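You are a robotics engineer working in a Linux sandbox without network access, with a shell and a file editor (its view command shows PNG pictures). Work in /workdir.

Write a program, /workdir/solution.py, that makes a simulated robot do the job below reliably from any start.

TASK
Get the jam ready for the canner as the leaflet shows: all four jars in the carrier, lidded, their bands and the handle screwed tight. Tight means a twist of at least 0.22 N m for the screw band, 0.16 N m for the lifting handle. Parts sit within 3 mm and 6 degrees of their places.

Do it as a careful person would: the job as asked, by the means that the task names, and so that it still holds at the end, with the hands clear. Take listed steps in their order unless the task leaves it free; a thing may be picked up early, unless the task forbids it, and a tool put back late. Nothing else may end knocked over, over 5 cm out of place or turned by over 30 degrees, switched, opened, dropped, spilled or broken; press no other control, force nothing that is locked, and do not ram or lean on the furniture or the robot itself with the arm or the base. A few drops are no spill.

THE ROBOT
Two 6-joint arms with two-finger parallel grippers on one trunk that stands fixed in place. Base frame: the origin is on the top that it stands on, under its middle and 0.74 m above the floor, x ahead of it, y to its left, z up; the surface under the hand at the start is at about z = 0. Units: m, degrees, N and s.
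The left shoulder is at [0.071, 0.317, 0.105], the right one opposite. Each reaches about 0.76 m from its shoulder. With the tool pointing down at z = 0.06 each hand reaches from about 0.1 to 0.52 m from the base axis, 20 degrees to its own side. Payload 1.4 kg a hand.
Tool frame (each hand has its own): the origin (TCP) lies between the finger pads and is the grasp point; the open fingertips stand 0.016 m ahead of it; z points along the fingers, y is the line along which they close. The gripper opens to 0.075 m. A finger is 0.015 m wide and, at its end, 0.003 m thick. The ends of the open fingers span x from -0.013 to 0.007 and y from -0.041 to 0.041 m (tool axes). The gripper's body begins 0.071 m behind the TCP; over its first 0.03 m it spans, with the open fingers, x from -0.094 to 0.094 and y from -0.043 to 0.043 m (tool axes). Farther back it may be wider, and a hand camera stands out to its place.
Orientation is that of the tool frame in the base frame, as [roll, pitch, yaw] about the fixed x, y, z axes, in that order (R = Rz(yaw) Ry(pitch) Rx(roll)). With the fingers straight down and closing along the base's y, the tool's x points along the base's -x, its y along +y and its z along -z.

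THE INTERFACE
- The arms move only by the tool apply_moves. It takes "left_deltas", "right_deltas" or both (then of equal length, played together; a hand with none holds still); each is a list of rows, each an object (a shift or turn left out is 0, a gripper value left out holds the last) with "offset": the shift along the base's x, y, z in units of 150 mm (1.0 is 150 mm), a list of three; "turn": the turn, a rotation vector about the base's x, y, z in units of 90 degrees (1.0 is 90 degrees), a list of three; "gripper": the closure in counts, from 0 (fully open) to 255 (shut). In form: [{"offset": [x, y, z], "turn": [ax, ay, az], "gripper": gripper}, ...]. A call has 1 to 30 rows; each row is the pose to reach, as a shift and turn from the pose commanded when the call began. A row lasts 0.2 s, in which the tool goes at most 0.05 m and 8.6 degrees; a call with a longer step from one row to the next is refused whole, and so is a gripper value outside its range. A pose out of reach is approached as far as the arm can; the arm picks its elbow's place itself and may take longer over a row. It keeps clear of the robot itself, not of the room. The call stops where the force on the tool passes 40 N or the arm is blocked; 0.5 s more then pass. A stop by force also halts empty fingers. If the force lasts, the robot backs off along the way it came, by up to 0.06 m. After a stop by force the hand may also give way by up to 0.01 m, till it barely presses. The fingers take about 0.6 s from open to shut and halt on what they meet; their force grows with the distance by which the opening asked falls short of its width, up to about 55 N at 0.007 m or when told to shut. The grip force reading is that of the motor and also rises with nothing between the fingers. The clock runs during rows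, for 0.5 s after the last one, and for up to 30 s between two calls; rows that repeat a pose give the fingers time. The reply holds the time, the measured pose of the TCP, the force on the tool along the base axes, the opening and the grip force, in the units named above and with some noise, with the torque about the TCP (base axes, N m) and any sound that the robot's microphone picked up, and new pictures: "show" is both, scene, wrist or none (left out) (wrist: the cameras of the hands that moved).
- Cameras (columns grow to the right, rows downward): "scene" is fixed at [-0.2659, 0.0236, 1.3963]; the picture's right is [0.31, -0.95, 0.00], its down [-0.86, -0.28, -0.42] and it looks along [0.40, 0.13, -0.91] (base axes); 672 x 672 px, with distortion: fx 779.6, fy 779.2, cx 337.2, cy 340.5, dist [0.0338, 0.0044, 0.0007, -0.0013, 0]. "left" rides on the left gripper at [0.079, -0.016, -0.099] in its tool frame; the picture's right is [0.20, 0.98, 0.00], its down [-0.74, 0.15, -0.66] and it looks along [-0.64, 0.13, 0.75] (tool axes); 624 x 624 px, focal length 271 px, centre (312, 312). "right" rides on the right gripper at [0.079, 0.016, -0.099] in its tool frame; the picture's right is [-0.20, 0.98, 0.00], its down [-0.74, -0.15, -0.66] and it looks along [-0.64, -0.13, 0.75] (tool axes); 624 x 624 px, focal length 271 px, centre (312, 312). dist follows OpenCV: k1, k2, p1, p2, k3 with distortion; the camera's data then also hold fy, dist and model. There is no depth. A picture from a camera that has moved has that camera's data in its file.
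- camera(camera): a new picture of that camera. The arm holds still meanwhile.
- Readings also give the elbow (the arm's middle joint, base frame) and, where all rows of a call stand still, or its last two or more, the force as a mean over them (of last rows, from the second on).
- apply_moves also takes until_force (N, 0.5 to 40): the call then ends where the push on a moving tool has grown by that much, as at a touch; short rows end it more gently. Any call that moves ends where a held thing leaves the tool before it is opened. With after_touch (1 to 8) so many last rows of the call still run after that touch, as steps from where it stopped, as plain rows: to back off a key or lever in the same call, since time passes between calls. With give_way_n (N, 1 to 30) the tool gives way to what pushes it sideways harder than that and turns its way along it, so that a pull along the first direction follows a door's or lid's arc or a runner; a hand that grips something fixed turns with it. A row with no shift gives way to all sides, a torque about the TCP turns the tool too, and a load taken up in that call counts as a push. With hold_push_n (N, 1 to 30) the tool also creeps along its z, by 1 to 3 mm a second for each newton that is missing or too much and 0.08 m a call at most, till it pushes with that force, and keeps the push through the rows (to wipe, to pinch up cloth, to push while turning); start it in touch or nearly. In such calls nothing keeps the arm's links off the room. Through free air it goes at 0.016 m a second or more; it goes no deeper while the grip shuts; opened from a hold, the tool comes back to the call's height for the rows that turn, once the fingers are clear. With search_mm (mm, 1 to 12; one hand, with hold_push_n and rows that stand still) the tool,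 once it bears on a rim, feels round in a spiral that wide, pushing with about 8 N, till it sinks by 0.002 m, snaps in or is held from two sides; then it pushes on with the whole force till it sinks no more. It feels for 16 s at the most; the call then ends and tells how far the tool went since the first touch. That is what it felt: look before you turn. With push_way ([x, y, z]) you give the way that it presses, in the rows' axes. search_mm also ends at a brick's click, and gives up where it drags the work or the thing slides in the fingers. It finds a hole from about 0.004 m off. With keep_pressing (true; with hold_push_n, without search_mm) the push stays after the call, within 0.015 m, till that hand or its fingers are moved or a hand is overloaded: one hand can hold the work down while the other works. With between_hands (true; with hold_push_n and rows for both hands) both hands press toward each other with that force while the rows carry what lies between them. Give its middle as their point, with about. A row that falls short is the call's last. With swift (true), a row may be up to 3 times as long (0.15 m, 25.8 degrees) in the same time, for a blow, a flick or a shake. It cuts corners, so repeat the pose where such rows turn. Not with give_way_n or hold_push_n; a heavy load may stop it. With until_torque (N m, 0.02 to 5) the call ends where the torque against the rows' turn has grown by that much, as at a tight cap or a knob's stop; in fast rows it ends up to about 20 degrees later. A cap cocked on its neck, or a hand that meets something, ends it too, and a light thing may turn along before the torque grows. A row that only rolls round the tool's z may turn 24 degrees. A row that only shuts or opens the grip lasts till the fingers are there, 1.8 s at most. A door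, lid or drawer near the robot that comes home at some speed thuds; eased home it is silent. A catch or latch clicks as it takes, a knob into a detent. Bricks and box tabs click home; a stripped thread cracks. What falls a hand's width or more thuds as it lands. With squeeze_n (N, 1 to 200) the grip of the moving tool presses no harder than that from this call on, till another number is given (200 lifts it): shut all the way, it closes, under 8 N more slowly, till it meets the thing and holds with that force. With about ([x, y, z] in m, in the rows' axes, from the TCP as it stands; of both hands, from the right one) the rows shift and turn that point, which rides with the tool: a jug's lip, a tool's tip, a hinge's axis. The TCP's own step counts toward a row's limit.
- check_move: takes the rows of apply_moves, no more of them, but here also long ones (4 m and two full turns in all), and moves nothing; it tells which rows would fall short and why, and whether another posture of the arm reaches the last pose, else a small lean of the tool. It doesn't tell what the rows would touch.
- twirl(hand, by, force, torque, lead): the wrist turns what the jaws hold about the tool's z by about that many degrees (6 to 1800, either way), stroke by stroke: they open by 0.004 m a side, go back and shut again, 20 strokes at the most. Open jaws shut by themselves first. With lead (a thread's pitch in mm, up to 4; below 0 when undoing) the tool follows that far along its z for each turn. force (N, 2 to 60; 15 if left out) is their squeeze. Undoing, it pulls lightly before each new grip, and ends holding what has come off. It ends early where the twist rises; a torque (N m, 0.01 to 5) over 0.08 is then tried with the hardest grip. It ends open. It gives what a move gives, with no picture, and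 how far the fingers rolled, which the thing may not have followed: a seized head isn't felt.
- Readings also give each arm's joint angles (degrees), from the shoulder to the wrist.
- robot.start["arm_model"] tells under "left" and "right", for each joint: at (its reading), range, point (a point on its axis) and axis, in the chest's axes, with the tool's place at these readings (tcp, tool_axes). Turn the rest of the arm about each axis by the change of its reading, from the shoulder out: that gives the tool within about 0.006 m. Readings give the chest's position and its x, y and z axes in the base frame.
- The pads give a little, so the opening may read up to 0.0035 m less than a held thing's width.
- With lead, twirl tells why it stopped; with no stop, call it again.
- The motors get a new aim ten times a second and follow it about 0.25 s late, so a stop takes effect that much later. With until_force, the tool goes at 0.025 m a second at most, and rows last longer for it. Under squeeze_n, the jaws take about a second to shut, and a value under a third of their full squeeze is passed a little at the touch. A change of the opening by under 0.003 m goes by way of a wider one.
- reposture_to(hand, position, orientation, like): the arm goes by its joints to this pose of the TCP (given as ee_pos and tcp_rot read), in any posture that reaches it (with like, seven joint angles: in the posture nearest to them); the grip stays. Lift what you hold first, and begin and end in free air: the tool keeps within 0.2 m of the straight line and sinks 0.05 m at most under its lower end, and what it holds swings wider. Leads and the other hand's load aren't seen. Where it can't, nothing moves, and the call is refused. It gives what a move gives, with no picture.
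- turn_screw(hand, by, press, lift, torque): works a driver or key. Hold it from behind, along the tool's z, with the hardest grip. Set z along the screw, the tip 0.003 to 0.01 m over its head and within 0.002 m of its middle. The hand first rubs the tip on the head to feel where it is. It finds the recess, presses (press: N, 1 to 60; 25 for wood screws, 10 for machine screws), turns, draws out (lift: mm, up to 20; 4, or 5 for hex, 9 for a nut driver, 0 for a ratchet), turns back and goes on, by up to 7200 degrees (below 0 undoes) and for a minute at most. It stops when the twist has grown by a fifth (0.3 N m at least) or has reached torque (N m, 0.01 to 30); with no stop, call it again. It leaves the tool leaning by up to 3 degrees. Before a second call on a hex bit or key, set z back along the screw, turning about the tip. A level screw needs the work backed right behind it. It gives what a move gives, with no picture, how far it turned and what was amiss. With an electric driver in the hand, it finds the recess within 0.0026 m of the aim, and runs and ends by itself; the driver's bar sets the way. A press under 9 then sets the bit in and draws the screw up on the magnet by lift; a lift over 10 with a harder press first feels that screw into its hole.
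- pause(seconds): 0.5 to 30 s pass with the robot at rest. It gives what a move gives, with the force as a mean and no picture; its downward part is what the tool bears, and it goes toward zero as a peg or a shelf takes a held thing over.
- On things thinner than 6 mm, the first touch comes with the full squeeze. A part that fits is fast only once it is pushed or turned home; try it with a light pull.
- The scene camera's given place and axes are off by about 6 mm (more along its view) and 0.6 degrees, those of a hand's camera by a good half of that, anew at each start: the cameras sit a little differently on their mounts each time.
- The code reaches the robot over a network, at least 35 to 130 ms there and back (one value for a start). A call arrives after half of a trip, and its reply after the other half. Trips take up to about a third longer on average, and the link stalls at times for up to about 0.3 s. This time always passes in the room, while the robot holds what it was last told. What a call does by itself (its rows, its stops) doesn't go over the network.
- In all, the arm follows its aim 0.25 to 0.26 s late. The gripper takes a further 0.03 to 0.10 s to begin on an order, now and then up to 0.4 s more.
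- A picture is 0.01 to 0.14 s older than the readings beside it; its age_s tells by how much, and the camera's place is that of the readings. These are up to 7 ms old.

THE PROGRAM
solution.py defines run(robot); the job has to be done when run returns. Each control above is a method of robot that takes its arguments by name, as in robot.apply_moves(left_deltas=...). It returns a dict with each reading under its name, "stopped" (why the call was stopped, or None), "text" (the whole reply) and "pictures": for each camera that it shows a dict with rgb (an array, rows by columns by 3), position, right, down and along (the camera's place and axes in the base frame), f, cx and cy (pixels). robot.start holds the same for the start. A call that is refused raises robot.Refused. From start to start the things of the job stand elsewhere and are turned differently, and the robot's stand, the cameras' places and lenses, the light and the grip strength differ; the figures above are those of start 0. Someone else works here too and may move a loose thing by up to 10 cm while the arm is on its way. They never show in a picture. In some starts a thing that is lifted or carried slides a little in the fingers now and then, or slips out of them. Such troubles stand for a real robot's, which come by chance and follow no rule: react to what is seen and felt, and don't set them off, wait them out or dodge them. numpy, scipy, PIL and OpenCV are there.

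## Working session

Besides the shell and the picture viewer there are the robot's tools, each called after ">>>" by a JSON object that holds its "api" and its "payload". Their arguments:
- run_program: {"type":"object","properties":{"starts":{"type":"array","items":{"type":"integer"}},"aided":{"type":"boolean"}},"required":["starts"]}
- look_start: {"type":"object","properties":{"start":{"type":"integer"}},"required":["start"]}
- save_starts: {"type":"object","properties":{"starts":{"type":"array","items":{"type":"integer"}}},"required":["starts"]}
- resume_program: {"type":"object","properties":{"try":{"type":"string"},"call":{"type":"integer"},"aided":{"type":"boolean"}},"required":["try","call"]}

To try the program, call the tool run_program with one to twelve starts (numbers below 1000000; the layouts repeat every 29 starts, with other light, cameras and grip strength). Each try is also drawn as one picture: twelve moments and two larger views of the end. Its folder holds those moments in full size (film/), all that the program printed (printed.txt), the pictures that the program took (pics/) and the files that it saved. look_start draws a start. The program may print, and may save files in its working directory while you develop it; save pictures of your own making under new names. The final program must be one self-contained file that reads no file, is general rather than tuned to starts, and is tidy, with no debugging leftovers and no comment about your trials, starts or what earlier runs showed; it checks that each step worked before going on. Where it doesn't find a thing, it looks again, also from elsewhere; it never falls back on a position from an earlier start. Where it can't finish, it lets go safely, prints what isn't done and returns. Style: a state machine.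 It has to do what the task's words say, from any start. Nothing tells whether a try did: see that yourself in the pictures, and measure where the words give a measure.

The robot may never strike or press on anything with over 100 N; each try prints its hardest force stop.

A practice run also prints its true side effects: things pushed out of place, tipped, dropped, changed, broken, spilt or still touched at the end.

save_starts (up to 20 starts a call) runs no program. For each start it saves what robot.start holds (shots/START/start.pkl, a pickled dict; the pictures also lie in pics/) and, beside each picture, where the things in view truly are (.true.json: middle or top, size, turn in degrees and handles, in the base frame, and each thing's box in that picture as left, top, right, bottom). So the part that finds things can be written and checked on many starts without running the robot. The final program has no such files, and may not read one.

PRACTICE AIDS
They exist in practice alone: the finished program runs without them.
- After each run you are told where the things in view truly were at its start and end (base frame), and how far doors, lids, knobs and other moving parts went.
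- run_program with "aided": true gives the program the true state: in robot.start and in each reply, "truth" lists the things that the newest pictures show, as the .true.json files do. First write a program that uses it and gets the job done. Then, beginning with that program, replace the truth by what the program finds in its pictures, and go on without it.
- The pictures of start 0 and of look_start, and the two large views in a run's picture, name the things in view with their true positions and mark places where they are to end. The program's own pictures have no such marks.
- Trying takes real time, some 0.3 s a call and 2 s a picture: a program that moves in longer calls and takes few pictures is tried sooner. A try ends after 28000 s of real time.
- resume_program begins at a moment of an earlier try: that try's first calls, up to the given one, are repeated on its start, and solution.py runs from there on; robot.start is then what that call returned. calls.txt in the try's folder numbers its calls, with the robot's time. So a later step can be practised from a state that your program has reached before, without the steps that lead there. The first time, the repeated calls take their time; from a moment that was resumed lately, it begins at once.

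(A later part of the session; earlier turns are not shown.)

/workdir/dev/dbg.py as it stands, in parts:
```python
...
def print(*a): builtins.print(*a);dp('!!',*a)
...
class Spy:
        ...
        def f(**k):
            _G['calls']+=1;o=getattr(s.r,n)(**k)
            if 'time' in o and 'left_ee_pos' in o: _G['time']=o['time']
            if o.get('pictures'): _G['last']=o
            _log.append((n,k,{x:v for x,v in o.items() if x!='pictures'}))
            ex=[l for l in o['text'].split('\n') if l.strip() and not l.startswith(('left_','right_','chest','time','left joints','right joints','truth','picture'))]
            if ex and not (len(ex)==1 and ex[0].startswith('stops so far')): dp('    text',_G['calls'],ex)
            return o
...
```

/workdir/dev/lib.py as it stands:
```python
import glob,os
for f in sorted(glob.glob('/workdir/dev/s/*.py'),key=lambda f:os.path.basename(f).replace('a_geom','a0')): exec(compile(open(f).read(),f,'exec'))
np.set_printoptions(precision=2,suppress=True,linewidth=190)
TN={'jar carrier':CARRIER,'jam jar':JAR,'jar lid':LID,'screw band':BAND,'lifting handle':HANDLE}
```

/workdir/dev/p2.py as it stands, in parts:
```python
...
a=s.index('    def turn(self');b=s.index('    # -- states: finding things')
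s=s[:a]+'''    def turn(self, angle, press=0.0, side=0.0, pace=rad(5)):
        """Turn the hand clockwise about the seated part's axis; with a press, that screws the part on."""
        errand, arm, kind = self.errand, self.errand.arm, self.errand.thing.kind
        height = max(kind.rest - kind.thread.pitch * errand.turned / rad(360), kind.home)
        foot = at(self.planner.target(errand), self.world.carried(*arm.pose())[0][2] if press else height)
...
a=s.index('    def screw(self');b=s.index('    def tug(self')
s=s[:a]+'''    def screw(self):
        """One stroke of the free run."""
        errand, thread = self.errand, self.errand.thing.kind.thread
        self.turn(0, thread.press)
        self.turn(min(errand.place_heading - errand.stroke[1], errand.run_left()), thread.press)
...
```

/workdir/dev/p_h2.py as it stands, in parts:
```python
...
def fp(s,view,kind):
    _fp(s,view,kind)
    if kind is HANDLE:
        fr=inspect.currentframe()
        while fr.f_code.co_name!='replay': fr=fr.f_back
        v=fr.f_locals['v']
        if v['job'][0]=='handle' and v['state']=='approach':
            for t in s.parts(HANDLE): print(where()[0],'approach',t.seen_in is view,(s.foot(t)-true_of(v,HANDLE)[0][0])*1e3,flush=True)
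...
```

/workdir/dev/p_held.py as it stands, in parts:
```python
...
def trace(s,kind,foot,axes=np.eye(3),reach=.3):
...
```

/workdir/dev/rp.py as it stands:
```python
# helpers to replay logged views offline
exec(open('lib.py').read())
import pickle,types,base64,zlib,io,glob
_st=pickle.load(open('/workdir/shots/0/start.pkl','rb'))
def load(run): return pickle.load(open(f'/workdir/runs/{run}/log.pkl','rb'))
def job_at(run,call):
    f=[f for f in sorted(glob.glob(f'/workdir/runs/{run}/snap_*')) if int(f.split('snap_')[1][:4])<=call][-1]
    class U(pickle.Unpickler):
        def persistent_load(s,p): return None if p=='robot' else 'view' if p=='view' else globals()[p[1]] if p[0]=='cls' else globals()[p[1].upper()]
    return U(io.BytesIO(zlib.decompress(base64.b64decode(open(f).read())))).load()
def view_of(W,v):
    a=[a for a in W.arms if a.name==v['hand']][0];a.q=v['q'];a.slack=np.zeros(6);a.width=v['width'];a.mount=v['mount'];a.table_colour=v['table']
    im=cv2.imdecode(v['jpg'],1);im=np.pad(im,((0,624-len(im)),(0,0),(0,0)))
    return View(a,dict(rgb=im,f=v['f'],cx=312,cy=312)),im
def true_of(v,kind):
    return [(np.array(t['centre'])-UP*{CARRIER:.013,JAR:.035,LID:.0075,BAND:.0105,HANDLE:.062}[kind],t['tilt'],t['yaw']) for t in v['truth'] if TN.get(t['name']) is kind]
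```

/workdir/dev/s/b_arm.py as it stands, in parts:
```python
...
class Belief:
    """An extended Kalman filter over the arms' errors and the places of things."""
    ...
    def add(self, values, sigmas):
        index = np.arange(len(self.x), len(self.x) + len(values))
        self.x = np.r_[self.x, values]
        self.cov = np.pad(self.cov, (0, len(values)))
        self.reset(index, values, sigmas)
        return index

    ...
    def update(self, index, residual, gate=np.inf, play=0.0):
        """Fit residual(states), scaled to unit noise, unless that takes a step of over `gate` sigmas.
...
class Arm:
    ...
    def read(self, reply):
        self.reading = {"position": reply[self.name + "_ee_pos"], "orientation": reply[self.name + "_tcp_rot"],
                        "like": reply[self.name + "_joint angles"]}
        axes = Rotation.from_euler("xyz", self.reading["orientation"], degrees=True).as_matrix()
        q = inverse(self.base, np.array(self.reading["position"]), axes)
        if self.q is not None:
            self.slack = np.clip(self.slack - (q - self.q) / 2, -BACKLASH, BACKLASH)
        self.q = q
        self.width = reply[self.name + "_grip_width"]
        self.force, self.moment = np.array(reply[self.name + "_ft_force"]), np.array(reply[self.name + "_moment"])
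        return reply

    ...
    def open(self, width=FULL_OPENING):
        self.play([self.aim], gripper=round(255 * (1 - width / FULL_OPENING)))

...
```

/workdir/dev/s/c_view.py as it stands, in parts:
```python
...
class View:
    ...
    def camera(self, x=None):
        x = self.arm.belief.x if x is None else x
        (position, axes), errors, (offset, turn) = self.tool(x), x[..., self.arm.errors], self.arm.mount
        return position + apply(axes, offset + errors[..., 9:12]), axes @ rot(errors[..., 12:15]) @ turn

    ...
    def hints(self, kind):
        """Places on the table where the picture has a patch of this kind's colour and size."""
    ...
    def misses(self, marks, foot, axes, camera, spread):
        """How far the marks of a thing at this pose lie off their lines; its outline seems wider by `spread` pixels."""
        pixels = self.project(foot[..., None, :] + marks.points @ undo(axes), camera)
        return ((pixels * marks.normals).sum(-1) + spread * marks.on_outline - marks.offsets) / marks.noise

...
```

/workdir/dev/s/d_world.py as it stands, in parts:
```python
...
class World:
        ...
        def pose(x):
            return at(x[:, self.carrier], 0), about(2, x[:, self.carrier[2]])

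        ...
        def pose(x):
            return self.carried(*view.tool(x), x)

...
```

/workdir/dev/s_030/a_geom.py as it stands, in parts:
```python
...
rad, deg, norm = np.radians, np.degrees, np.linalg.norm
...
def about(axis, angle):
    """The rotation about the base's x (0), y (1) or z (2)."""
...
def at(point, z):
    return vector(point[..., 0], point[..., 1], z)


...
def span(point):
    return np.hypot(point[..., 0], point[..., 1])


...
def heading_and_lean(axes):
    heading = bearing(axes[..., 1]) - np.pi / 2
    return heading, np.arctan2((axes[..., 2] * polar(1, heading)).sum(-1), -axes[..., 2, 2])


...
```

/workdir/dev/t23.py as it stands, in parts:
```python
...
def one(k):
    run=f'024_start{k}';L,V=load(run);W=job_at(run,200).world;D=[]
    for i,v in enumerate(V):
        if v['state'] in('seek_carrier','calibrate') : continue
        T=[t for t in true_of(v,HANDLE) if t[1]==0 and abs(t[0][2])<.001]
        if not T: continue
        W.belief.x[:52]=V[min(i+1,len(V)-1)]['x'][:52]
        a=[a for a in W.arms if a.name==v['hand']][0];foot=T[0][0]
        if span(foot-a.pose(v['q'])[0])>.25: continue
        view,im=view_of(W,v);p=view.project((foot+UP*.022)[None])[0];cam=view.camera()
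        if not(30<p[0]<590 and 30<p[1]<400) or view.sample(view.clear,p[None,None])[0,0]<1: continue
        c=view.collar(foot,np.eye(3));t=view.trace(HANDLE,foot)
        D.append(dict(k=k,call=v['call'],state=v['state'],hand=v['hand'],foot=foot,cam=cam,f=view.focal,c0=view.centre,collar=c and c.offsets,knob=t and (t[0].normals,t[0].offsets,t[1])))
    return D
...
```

View /tmp/m0.png

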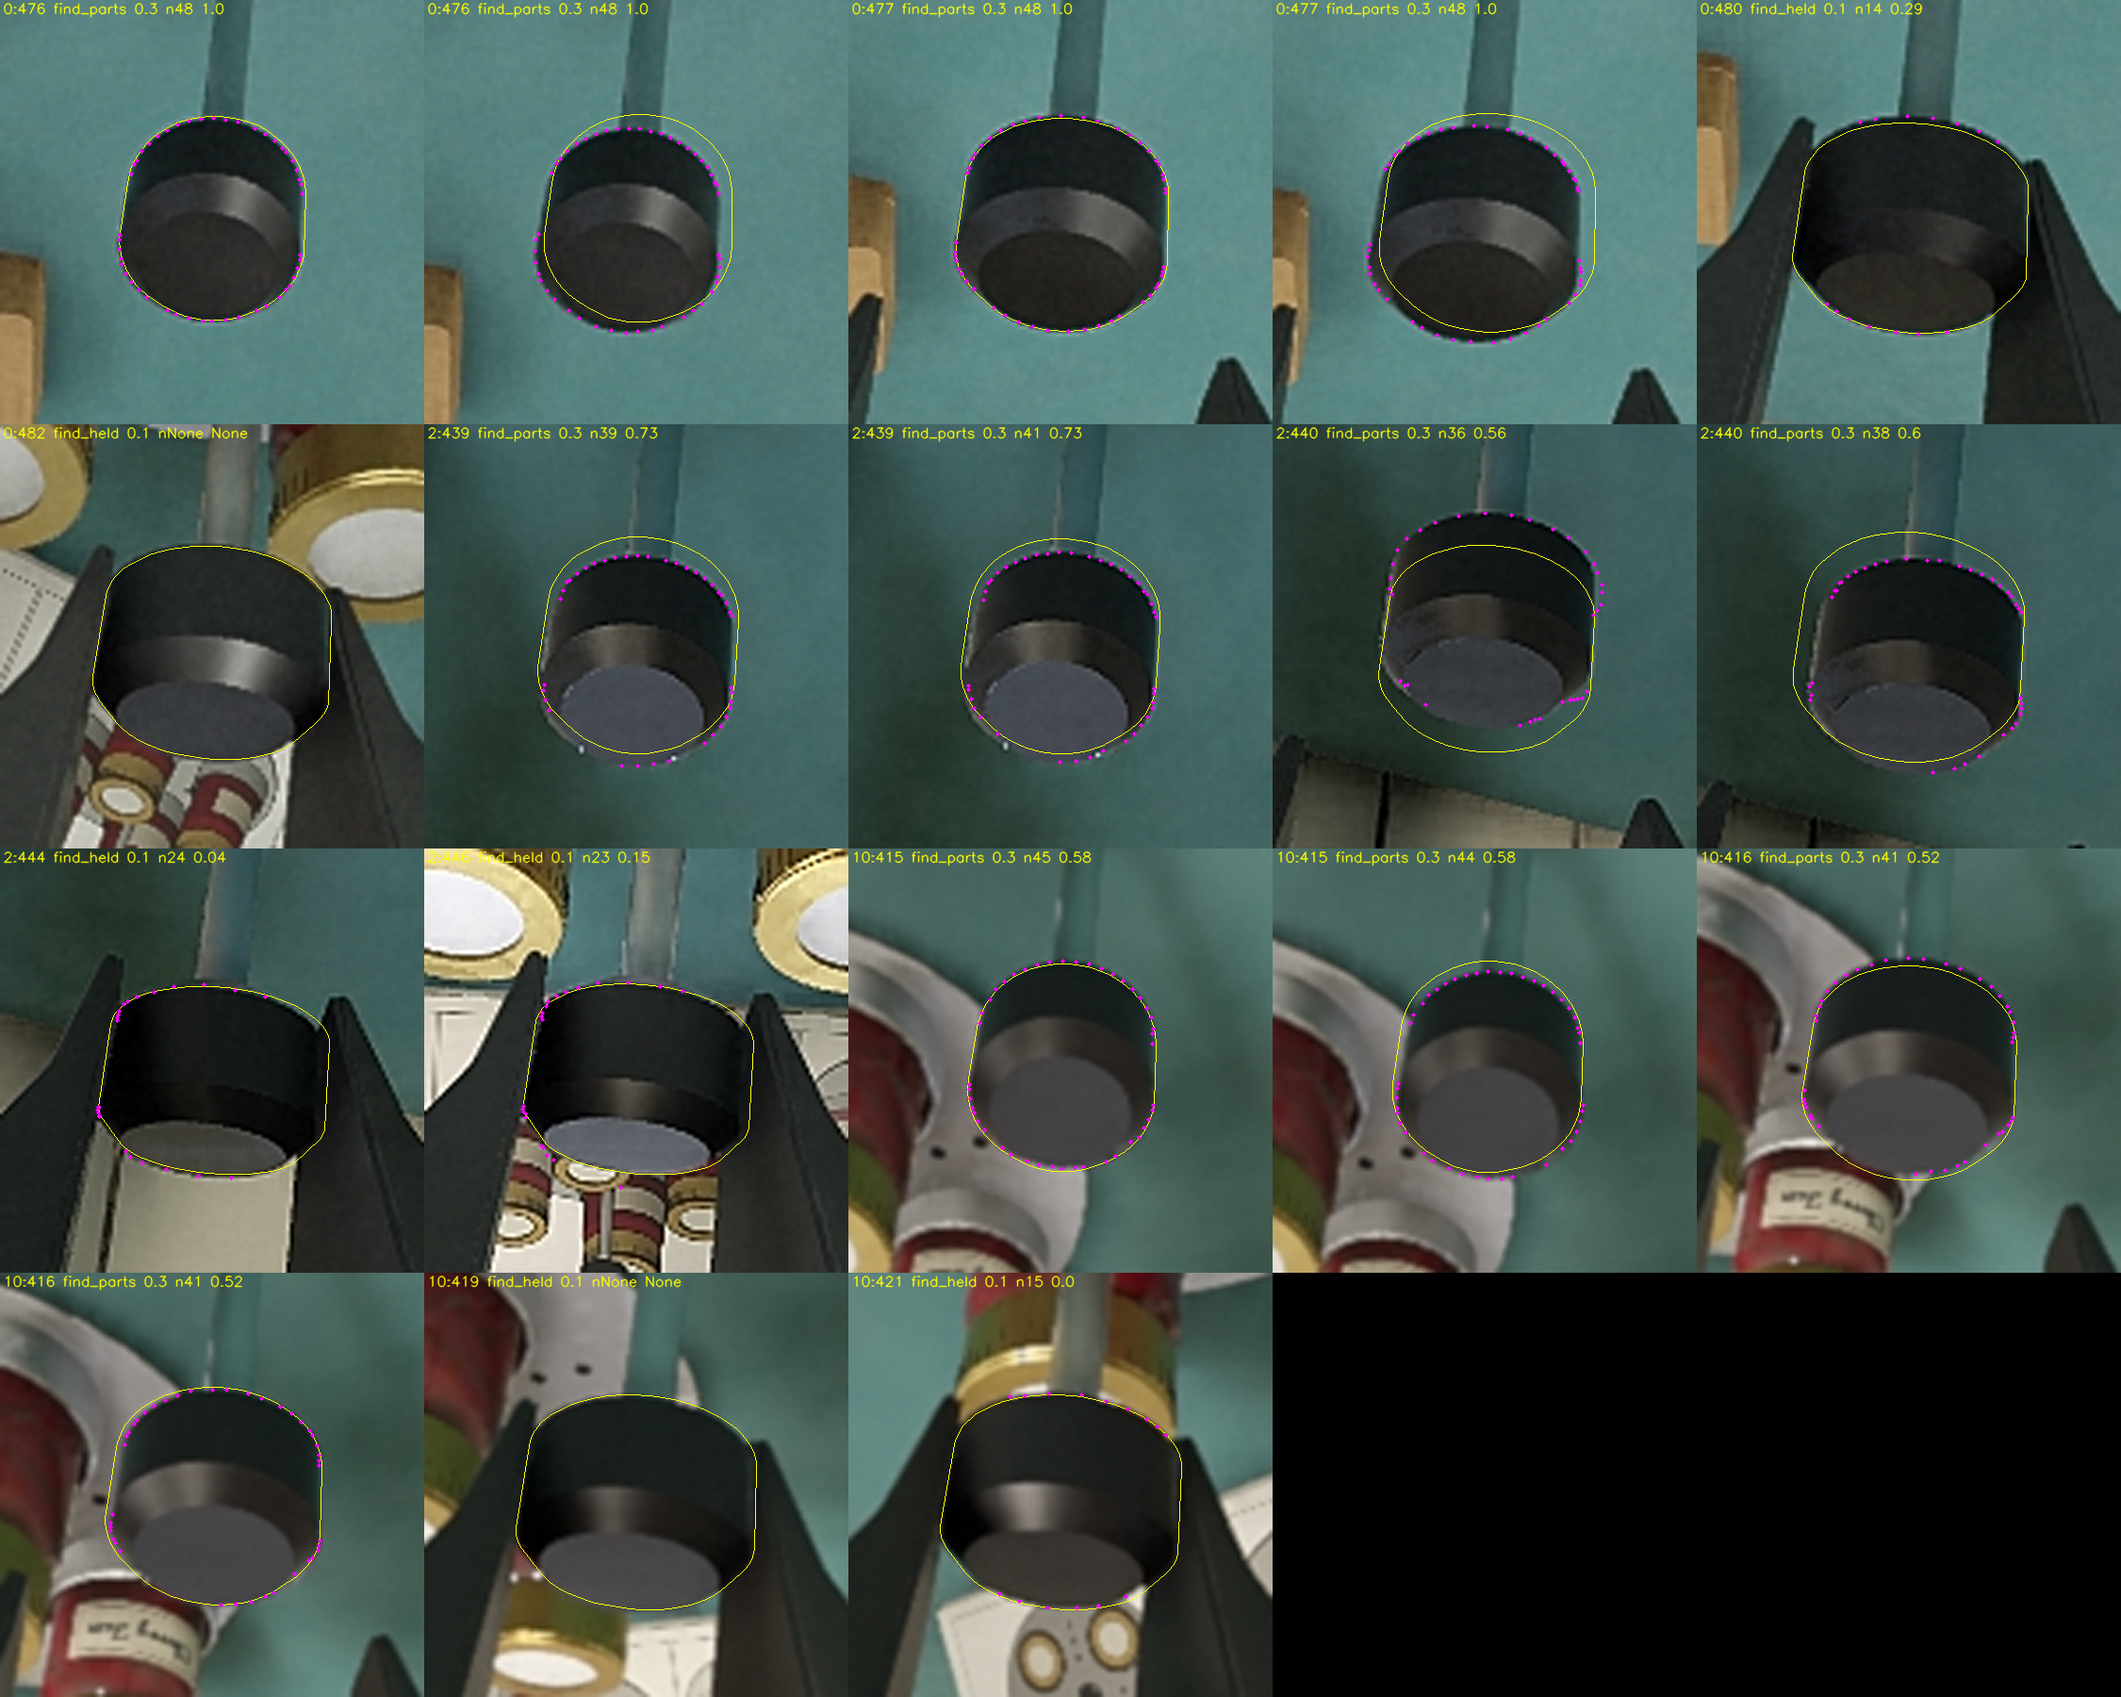

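```bash
cd /workdir/dev; cat > t25.py <<'E'
exec(open('rp.py').read())
import multiprocessing as mp,json
def one(k):
    run=f'024_start{k}';L,V=load(run);W=job_at(run,200).world;D=[]
    for i,v in enumerate(V):
        if v['state']!='approach': continue
        kind=globals()[v['job'][0].upper()];low=V[i-1]['state']=='approach' and v['call']==V[i-1]['call']+1
        W.belief.x[:52]=(V[i-1] if low else v)['x'][:52]
        view,im=view_of(W,v);a=view.arm;T=true_of(v,kind)
        if not T: continue
        foot=at(min((t[0] for t in T),key=lambda f:span(f-a.pose()[0])),0)
        if span(foot-a.pose()[0])>.07: continue
        H=[h for h in view.hints(kind) if span(h-foot)<.03];c=[(t,f) for f in [foot]+H if (t:=view.trace(kind,f))]
        if not c: continue
        (m,sh),f=max(c,key=lambda c:c[0][1])
        B=Belief();ix=B.add(np.r_[f[:2],0],[.05,.05,.35]);cam=view.camera();B.update(ix,lambda x:view.misses(m,at(x,0),np.eye(3),cam,x[:,2:]))
        h,lean=heading_and_lean(a.pose()[1]);e=(at(B.x,0)-foot)@about(2,h)
        n,kw,o=L[v['call']-1];dt=o['time']-L[v['call']-2][2]['time']
        D.append((k,v['call'],kind.name,a.name[0],low,span(foot-a.base),deg(lean),deg(a.q),e[:2]*1e3,sh,len(kw[a.name+'_deltas']),dt))
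    return D
D=sum(mp.Pool(2).map(one,range(12),1),[]);pickle.dump(D,open('/tmp/t25.pkl','wb'))
for p,d in zip(D,D[1:]):
    if d[4] and p[1]==d[1]-1 and (d[5]>.44 or norm(d[8]-p[8])>2): print(*d[:4],'r%.0f lean %.0f'%(d[5]*1e3,d[6]),'q',p[7][1:4],d[7][1:4],'err',p[8],d[8],'jump',d[8]-p[8],'sh %.2f %.2f'%(p[9],d[9]),'rows',d[10],'dt %.2f'%d[11])
J=np.array([d[8]-p[8] for p,d in zip(D,D[1:]) if d[4] and p[1]==d[1]-1]);print(len(J),J.mean(0),J.std(0))
E
python t25.py; ls ../runs/024_start2/pics | tail -12; cat ../runs/024_start2/pics/*.json | head -c 600
```

```text
0 131 lid r r494 lean 29 q [46.11 32.94 83.63] [40.84 68.93 53.14] err [ 0.19 -2.2 ] [-0.7  -1.12] jump [-0.9   1.08] sh 1.00 0.81 rows 11 dt 3.20
0 208 band l r461 lean 15 q [44.95 40.3  83.8 ] [41.47 64.36 63.49] err [1.6  1.15] [3.27 0.85] jump [ 1.67 -0.3 ] sh 0.94 1.00 rows 9 dt 2.90
0 268 band l r562 lean 29 q [56.12 30.27 64.57] [52.37 48.07 51.07] err [-1.37  1.06] [1.13 0.63] jump [ 2.5  -0.42] sh 0.96 0.96 rows 7 dt 2.40
0 402 band l r497 lean 22 q [50.45 32.34 81.88] [45.1  58.02 61.14] err [ 1.02 -0.99] [ 3.23 -0.58] jump [2.22 0.41] sh 0.90 0.83 rows 8 dt 2.60
1 113 lid r r260 lean 15 q [ -9.79 103.81  67.02] [ -7.83 130.44  38.1 ] err [ 1.33 -0.12] [3.45 1.38] jump [2.12 1.49] sh 0.98 0.94 rows 12 dt 3.30
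1 128 lid r r204 lean 15 q [-22.94 111.82  72.19] [-22.34 140.44  42.79] err [ 0.06 -0.76] [-1.73  0.31] jump [-1.79  1.06] sh 0.98 0.92 rows 12 dt 3.30
1 145 lid r r465 lean 15 q [41.13 37.37 82.01] [35.52 73.98 50.62] err [1.24 3.16] [-5.27  2.59] jump [-6.51 -0.58] sh 0.96 0.96 rows 11 dt 3.20
1 166 lid r r227 lean 22 q [-24.93 114.05  64.42] [-24.01 142.38  35.27] err [ 0.67 -0.56] [-1.4   0.93] jump [-2.08  1.49] sh 0.94 0.79 rows 12 dt 3.40
1 186 band r r376 lean 15 q [15.24 75.88 69.91] [ 15.   102.84  42.36] err [-0.34  1.35] [-2.91  1.67] jump [-2.57  0.32] sh 0.88 1.00 rows 11 dt 3.20
1 262 band l r499 lean 15 q [51.86 35.56 74.33] [49.85 47.91 64.28] err [ 1.36 -0.59] [ 2.82 -1.59] jump [ 1.46 -0.99] sh 0.98 1.00 rows 6 dt 2.10
1 315 band r r316 lean 15 q [ 1.51 91.99 67.33] [  2.82 117.19  40.21] err [-0.59 -1.6 ] [-2.62  0.49] jump [-2.03  2.08] sh 0.92 1.00 rows 11 dt 3.10
1 372 band r r404 lean 15 q [20.7  67.32 72.22] [20.77 94.87 44.68] err [-1.48  0.8 ] [-3.78  1.24] jump [-2.3   0.44] sh 0.90 1.00 rows 12 dt 3.30
1 396 band l r470 lean 15 q [45.41 36.16 80.79] [40.32 64.73 57.11] err [-0.43  0.65] [-0.31 -1.71] jump [ 0.12 -2.36] sh 0.92 1.00 rows 9 dt 2.80
1 443 handle l r131 lean 22 q [-39.47 113.34  83.13] [-43.22 124.15  76.01] err [-0.24  0.65] [-2.23  0.36] jump [-2.   -0.29] sh 1.00 0.92 rows 6 dt 2.00
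2 108 lid l r496 lean 15 q [51.18 29.12 78.75] [45.87 57.56 57.91] err [8.16 0.29] [ 3.33 -0.8 ] jump [-4.82 -1.1 ] sh 0.94 0.96 rows 9 dt 2.80
2 123 lid l r543 lean 22 q [54.21 34.22 66.38] [52.55 47.35 55.23] err [ 6.45 -0.86] [ 3.85 -2.12] jump [-2.6  -1.26] sh 0.94 0.81 rows 6 dt 2.20
2 144 lid l r415 lean 15 q [26.37 60.31 74.84] [25.48 90.76 45.2 ] err [ 1.52 -2.01] [ 0.65 -4.81] jump [-0.87 -2.81] sh 0.75 0.81 rows 12 dt 3.40
2 187 lid l r427 lean 15 q [29.59 56.13 75.94] [27.33 88.03 45.98] err [-0.04  0.11] [-0.77 -3.11] jump [-0.73 -3.22] sh 0.94 0.90 rows 12 dt 3.40
2 250 band l r505 lean 16 q [54.46 29.17 77.58] [49.73 47.96 62.96] err [6.2  0.21] [ 0.26 -1.55] jump [-5.95 -1.76] sh 0.98 1.00 rows 7 dt 2.30
2 326 band l r403 lean 15 q [24.59 63.75 73.52] [23.52 92.2  45.96] err [ 5.5  -1.33] [ 1.73 -3.11] jump [-3.78 -1.78] sh 0.54 1.00 rows 11 dt 3.10
2 396 band l r489 lean 15 q [50.37 31.48 79.47] [45.   58.33 58.38] err [ 4.25 -3.23] [ 3.81 -2.14] jump [-0.44  1.1 ] sh 0.96 1.00 rows 8 dt 2.50
2 440 handle l r517 lean 29 q [44.45 28.93 74.09] [38.43 48.02 61.12] err [-3.42  1.39] [-10.45   0.27] jump [-7.03 -1.12] sh 0.73 0.58 rows 6 dt 2.20
3 193 band l r511 lean 15 q [54.56 31.8  74.84] [52.58 44.44 64.51] err [2.46 0.34] [1.56 0.62] jump [-0.9   0.28] sh 0.98 0.98 rows 6 dt 2.20
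3 238 band l r531 lean 22 q [55.48 32.8  66.63] [50.58 48.84 55.29] err [6.23 0.64] [ 6.17 -0.81] jump [-0.06 -1.45] sh 0.96 0.98 rows 6 dt 2.20
3 287 band r r435 lean 15 q [32.68 52.04 76.96] [30.55 82.55 48.47] err [ 0.75 -1.02] [-2.34  0.45] jump [-3.09  1.46] sh 0.90 1.00 rows 11 dt 3.20
3 311 band l r355 lean 15 q [11.75 80.86 69.21] [ 13.2  106.16  42.17] err [0.18 0.42] [ 0.89 -2.17] jump [ 0.7  -2.59] sh 0.94 0.96 rows 11 dt 3.10
3 363 band r r137 lean 8 q [-29.63 116.54  83.71] [-31.33 144.48  57.86] err [ 6.54 -1.17] [ 4.46 -2.  ] jump [-2.08 -0.83] sh 0.69 0.98 rows 11 dt 3.20
3 383 band l r355 lean 15 q [11.88 80.83 69.2 ] [ 13.24 105.96  42.43] err [-0.38  0.45] [-0.48 -1.83] jump [-0.09 -2.27] sh 0.90 0.96 rows 11 dt 3.10
4 118 lid r r465 lean 14 q [46.89 39.13 85.4 ] [44.27 61.94 65.55] err [-1.73 -2.39] [ 1.01 -0.17] jump [2.74 2.22] sh 0.94 0.92 rows 9 dt 2.70
4 151 lid l r512 lean 22 q [55.95 31.15 78.36] [52.19 47.37 66.39] err [2.46 0.47] [5.77 0.22] jump [ 3.32 -0.25] sh 0.71 0.67 rows 6 dt 2.10
5 149 lid r r502 lean 22 q [44.2  35.15 76.74] [39.26 70.98 45.6 ] err [-1.34 -3.96] [-6.99 -1.64] jump [-5.65  2.31] sh 0.96 0.81 rows 11 dt 3.10
5 173 lid l r370 lean 15 q [17.73 74.13 74.11] [ 18.19 101.75  45.61] err [ 1.3  -1.99] [-0.3  -3.47] jump [-1.61 -1.48] sh 0.77 0.75 rows 12 dt 3.30
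6 58 jar l r447 lean 14 q [38.99 42.61 82.56] [35.08 64.78 65.94] err [ 4.45 -2.33] [ 4.44 -1.27] jump [-0.01  1.05] sh 1.00 0.96 rows 8 dt 2.60
6 77 jar l r481 lean 15 q [50.77 29.95 83.94] [46.39 45.47 73.32] err [ 4.7  -4.64] [ 5.9  -2.99] jump [1.21 1.65] sh 1.00 1.00 rows 6 dt 2.30
6 111 lid l r492 lean 15 q [53.16 33.27 78.23] [49.14 53.02 62.83] err [-0.03  0.29] [ 2.05 -0.05] jump [ 2.08 -0.34] sh 0.92 0.75 rows 7 dt 2.40
6 135 lid l r537 lean 22 q [56.29 32.77 68.56] [53.11 45.9  58.79] err [-0.55 -1.33] [ 0.25 -0.99] jump [0.8  0.34] sh 0.96 0.73 rows 6 dt 2.20
6 172 lid l r548 lean 29 q [52.57 32.27 65.42] [47.67 58.01 45.06] err [-0.39 -1.95] [ 4.98 -2.82] jump [ 5.37 -0.86] sh 0.83 0.69 rows 9 dt 2.80
6 297 band l r436 lean 15 q [39.82 42.88 82.07] [33.99 77.21 53.63] err [-1.51 -0.82] [ 0.75 -2.73] jump [ 2.27 -1.91] sh 0.90 0.94 rows 11 dt 3.10
6 395 band r r404 lean 15 q [25.35 63.71 74.86] [25.05 90.86 47.93] err [-2.24 -1.52] [-4.45 -1.74] jump [-2.21 -0.22] sh 0.92 1.00 rows 11 dt 3.10
6 414 band l r491 lean 15 q [54.1  31.09 79.55] [48.78 52.25 63.91] err [-1.78 -1.08] [ 0.12 -1.83] jump [ 1.9  -0.76] sh 0.96 0.98 rows 7 dt 2.40
7 109 lid l r493 lean 15 q [51.9  35.67 77.48] [48.23 54.61 61.91] err [1.72 0.42] [ 2.36 -0.99] jump [ 0.65 -1.41] sh 0.92 0.81 rows 7 dt 2.40
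7 184 lid l r322 lean 22 q [ 1.9  93.78 65.5 ] [  3.68 120.03  37.22] err [1.07 0.77] [ 2.39 -0.84] jump [ 1.32 -1.61] sh 0.94 0.79 rows 12 dt 3.30
7 258 band l r516 lean 22 q [54.96 31.96 75.85] [50.76 48.99 63.19] err [ 3.14 -2.69] [ 5.32 -1.3 ] jump [2.18 1.39] sh 1.00 1.00 rows 6 dt 2.10
7 308 band r r237 lean 15 q [ -9.92 103.25  77.  ] [ -7.56 128.75  49.06] err [7.87 0.37] [3.48 1.09] jump [-4.4   0.72] sh 0.52 0.94 rows 11 dt 3.10
7 330 band l r406 lean 22 q [24.38 64.92 76.85] [23.72 92.62 49.76] err [ 1.54 -0.62] [ 3.28 -2.  ] jump [ 1.74 -1.37] sh 0.92 0.98 rows 11 dt 3.00
7 388 band r r437 lean 34 q [14.18 83.56 48.  ] [ 16.67 107.31  21.34] err [ 0.22 -4.04] [-3.57 -2.64] jump [-3.79  1.41] sh 1.00 1.00 rows 11 dt 3.20
8 92 jar l r452 lean 15 q [44.32 33.33 82.47] [37.62 59.6  62.99] err [ 7.06 -5.32] [ 8.09 -2.98] jump [1.03 2.35] sh 0.92 0.81 rows 8 dt 2.50
8 109 jar l r560 lean 29 q [52.42 31.2  62.18] [50.57 39.96 55.54] err [ 9.88 -2.48] [10.39 -1.63] jump [0.51 0.86] sh 0.79 0.83 rows 5 dt 2.00
8 126 lid l r473 lean 15 q [43.59 35.97 79.14] [37.55 72.63 49.74] err [ 3.15 -0.22] [-2.15 -1.03] jump [-5.3 -0.8] sh 0.94 0.79 rows 11 dt 3.20
8 177 lid r r288 lean 15 q [-4.96 99.33 66.3 ] [ -2.77 125.77  37.26] err [-4.07 -3.55] [-7.94 -3.12] jump [-3.87  0.42] sh 1.00 0.90 rows 12 dt 3.40
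9 68 jar r r470 lean 15 q [44.66 38.07 80.94] [42.64 51.73 70.28] err [-1.59  1.32] [-1.82  2.35] jump [-0.23  1.04] sh 0.98 0.98 rows 6 dt 2.20
9 84 jar r r449 lean 15 q [41.34 39.5  83.45] [36.24 62.65 66.2 ] err [-0.18  2.16] [0.9  2.32] jump [1.07 0.16] sh 0.94 0.67 rows 7 dt 2.30
9 105 jar l r189 lean 15 q [-23.85 112.64  72.27] [-25.18 128.79  57.37] err [2.4  0.77] [ 2.2 -1.3] jump [-0.19 -2.07] sh 0.90 0.90 rows 8 dt 2.50
9 124 jar r r381 lean 8 q [28.49 59.14 84.21] [26.33 77.58 67.66] err [-1.24 -1.1 ] [-0.73  1.65] jump [0.5  2.75] sh 0.90 0.85 rows 8 dt 2.60
9 141 lid r r402 lean 15 q [25.3  62.61 76.77] [24.67 92.53 47.06] err [-1.82 -1.2 ] [-3.66  0.22] jump [-1.85  1.43] sh 0.85 0.77 rows 12 dt 3.40
9 210 band r r458 lean 15 q [42.54 38.72 83.09] [37.89 70.05 56.41] err [-1.46 -0.41] [-2.65 -0.44] jump [-1.19 -0.03] sh 0.90 0.94 rows 10 dt 3.00
9 340 band r r315 lean 8 q [13.29 79.37 79.21] [ 14.78 104.45  52.02] err [ 6.84 -2.8 ] [ 6.28 -0.78] jump [-0.56  2.02] sh 0.65 0.92 rows 11 dt 3.10
9 353 band r r518 lean 22 q [55.9  29.64 77.02] [51.73 46.89 64.2 ] err [ 4.03 -0.13] [6.31 1.17] jump [2.27 1.3 ] sh 1.00 0.96 rows 6 dt 2.10
9 370 band r r285 lean 8 q [ 4.97 88.7  80.65] [  6.22 114.41  53.2 ] err [ 4.84 -0.03] [2.33 0.85] jump [-2.51  0.88] sh 0.65 0.96 rows 11 dt 3.10
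10 95 jar l r463 lean 22 q [43.93 33.26 83.71] [36.93 62.28 62.38] err [6.56 0.66] [6.   0.06] jump [-0.57 -0.6 ] sh 1.00 0.98 rows 8 dt 2.40
10 132 lid l r519 lean 21 q [58.67 27.03 75.35] [52.53 48.85 61.07] err [ 5.04 -3.11] [ 3.63 -3.47] jump [-1.41 -0.36] sh 0.94 0.79 rows 6 dt 2.10
10 152 lid l r505 lean 22 q [51.93 30.42 78.09] [47.14 57.21 56.81] err [ 5.02 -1.12] [4.39 0.35] jump [-0.63  1.48] sh 0.94 0.79 rows 9 dt 2.80
10 169 lid l r450 lean 15 q [44.06 42.51 83.77] [40.12 69.22 61.59] err [ 6.86 -1.64] [10.01 -0.75] jump [3.15 0.89] sh 0.77 0.65 rows 9 dt 2.80
10 234 band l r452 lean 15 q [43.19 43.47 81.56] [39.84 67.4  60.73] err [3.29 0.39] [5.12 0.04] jump [ 1.83 -0.35] sh 0.90 0.96 rows 9 dt 2.70
10 240 band l r324 lean 8 q [15.78 76.65 83.57] [ 16.63 102.71  56.67] err [-0.3  -0.93] [ 1.91 -1.  ] jump [ 2.2  -0.07] sh 0.90 1.00 rows 11 dt 3.20
10 285 band l r452 lean 22 q [39.35 45.46 83.95] [36.01 74.41 58.12] err [3.53 1.25] [ 2.84 -0.48] jump [-0.7  -1.72] sh 0.96 1.00 rows 10 dt 3.00
11 113 lid r r457 lean 15 q [41.85 37.5  83.69] [36.7  73.74 52.69] err [ 2.17 -0.89] [1.45 0.17] jump [-0.71  1.06] sh 1.00 0.92 rows 12 dt 3.40
11 147 lid l r467 lean 15 q [46.35 35.51 83.4 ] [41.27 66.11 58.1 ] err [3.4  2.32] [ 4.01 -1.2 ] jump [ 0.61 -3.52] sh 0.92 0.73 rows 10 dt 3.00
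11 162 lid l r525 lean 22 q [52.18 34.62 71.37] [49.89 53.51 55.38] err [1.84 1.3 ] [ 1.95 -0.71] jump [ 0.11 -2.01] sh 0.96 0.65 rows 7 dt 2.40
11 187 band r r409 lean 15 q [25.84 62.44 75.05] [25.55 89.74 47.85] err [ 1.98 -2.58] [ 0.31 -0.3 ] jump [-1.67  2.28] sh 0.92 1.00 rows 11 dt 3.10
157 [-0.33 -0.05] [1.81 1.17]
640_right.json
640_right.png
641_right.json
641_right.png
642_right.json
642_right.png
643_right.json
643_right.png
644_right.json
644_right.png
645_right.json
645_right.png
{"position": [0.3211, 0.2795, 0.2143], "right": [-0.2078, 0.9781, -0.0081], "down": [0.7459, 0.1638, 0.6456], "along": [0.6328, 0.1281, -0.7636], "f": 270.7, "cx": 312.0, "cy": 312.0, "age_s": 0.107}{"position": [0.3208, -0.2783, 0.2232], "right": [0.2079, 0.9781, 0.0063], "down": [0.7517, -0.1639, 0.6388], "along": [0.6258, -0.1281, -0.7693], "f": 270.7, "cx": 312.0, "cy": 312.0, "age_s": 0.112}{"position": [-0.2322, 0.0957, 1.3818], "right": [0.1224, -0.9925, 0.0], "down": [-0.9063, -0.1118, -0.4076], "along": [0.4046, 0.0499, -0.9131], "f": 766.4, "cx": 337.2, "cy": 340.5, "fy": 766.0, "dis
```

```bash
cd /workdir/dev; cat > t26.py <<'E'
exec(open('rp.py').read())
import json
D=pickle.load(open('/tmp/t25.pkl','rb'));rows=[];drift=[]
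for k in range(12):
    run=f'024_start{k}';L,V=load(run)
    F=sorted(f for f in glob.glob(f'/workdir/runs/{run}/pics/*.json') if 'true' not in f and 'scene' not in f)[2:]
    J=[json.load(open(f)) for f in F];P=np.array([j['position'] for j in J]);age={}
    for v in V:
        o=L[v['call']-1][2];h=v['hand'];p=np.array(o[h+'_ee_pos'])+Rotation.from_euler('xyz',o[h+'_tcp_rot'],degrees=True).as_matrix()@v['mount'][0]
        age[v['call']]=J[norm(P-p,axis=1).argmin()]['age_s']
    for p,d in zip(D,D[1:]):
        if d[0]==k and d[4] and p[1]==d[1]-1: rows.append((k,d[1],d[5],age[p[1]],age[d[1]],*(d[8]-p[8]),d[10]))
    for c in range(1,len(L)):
        n,kw,o=L[c];n0,kw0,o0=L[c-1]
        h=next((x.split('_')[0] for x in kw if x.endswith('_deltas')),None)
        if h and len(kw[h+'_deltas'])==1 and 'gripper' in kw[h+'_deltas'][0] and kw0.get('show')=='wrist' and h+'_deltas' in kw0:
            b=np.array([.06,.3*(1 if h=='left' else -1),0]);drift.append((span(np.array(o[h+'_ee_pos'])-b),*((np.array(o[h+'_ee_pos'])-o0[h+'_ee_pos'])*1e3),k,c))
R=np.array(rows);print(np.round(R[np.argsort(R[:,5])][:14],2));print(np.round(R[np.argsort(R[:,5])][-6:],2))
for lo,hi in((0,.04),(.04,.07),(.07,.1),(.1,.2)):
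    m=(R[:,4]>=lo)&(R[:,4]<hi);print(lo,m.sum(),R[m,5].mean().round(2),R[m,5].std().round(2))
X=np.array(drift)
for lo,hi in((0,.3),(.3,.38),(.38,.45),(.45,.7)):
    m=(X[:,0]>=lo)&(X[:,0]<hi);print(lo,m.sum(),norm(X[m,1:4],axis=1).mean().round(2),norm(X[m,1:4],axis=1).max().round(2))
print(np.round(X[np.argsort(-norm(X[:,1:4],axis=1))][:10],2))
E
python t26.py
```

```text
[[  2.   440.     0.52   0.11   0.12  -7.03  -1.12   6.  ]
 [  1.   145.     0.47   0.04   0.02  -6.51  -0.58  11.  ]
 [  2.   250.     0.5    0.11   0.12  -5.95  -1.76   7.  ]
 [  5.   149.     0.5    0.03   0.03  -5.65   2.31  11.  ]
 [  8.   126.     0.47   0.03   0.03  -5.3   -0.8   11.  ]
 [  2.   108.     0.5    0.12   0.11  -4.82  -1.1    9.  ]
 [  7.   308.     0.24   0.03   0.03  -4.4    0.72  11.  ]
 [  8.   177.     0.29   0.02   0.04  -3.87   0.42  12.  ]
 [  7.   388.     0.44   0.05   0.03  -3.79   1.41  11.  ]
 [  2.   326.     0.4    0.13   0.11  -3.78  -1.78  11.  ]
 [  3.   287.     0.43   0.13   0.11  -3.09   1.46  11.  ]
 [  2.   123.     0.54   0.13   0.11  -2.6   -1.26   6.  ]
 [  1.   186.     0.38   0.03   0.04  -2.57   0.32  11.  ]
 [  9.   370.     0.28   0.1    0.12  -2.51   0.88  11.  ]]
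[[  9.   353.     0.52   0.11   0.1    2.27   1.3    6.  ]
 [  0.   268.     0.56   0.03   0.03   2.5   -0.42   7.  ]
 [  4.   118.     0.46   0.08   0.09   2.74   2.22   9.  ]
 [ 10.   169.     0.45   0.03   0.03   3.15   0.89   9.  ]
 [  4.   151.     0.51   0.07   0.08   3.32  -0.25   6.  ]
 [  6.   172.     0.55   0.1    0.09   5.37  -0.86   9.  ]]
0 58 -0.59 1.95
0.04 32 -0.1 1.06
0.07 18 0.69 1.79
0.1 49 -0.55 1.87
0 41 0.66 2.21
0.3 50 0.63 1.84
0.38 25 0.55 2.1
0.45 9 0.77 2.53
[[  0.51   1.    -1.     2.1    8.   262.  ]
 [  0.52   1.1   -0.7    2.     8.   267.  ]
 [  0.29   0.2    0.1    2.2    0.   112.  ]
 [  0.44  -0.1    0.1    2.1    1.   182.  ]
 [  0.29   0.7    0.     1.7    2.   104.  ]
 [  0.31   0.3   -0.2    1.8    6.   196.  ]
 [  0.29  -0.5   -0.6    1.5   10.   114.  ]
 [  0.34   0.2   -0.1    1.6    3.   189.  ]
 [  0.2    0.8    1.     0.4    9.   206.  ]
 [  0.35   1.1   -0.6    0.4   11.    36.  ]]
```

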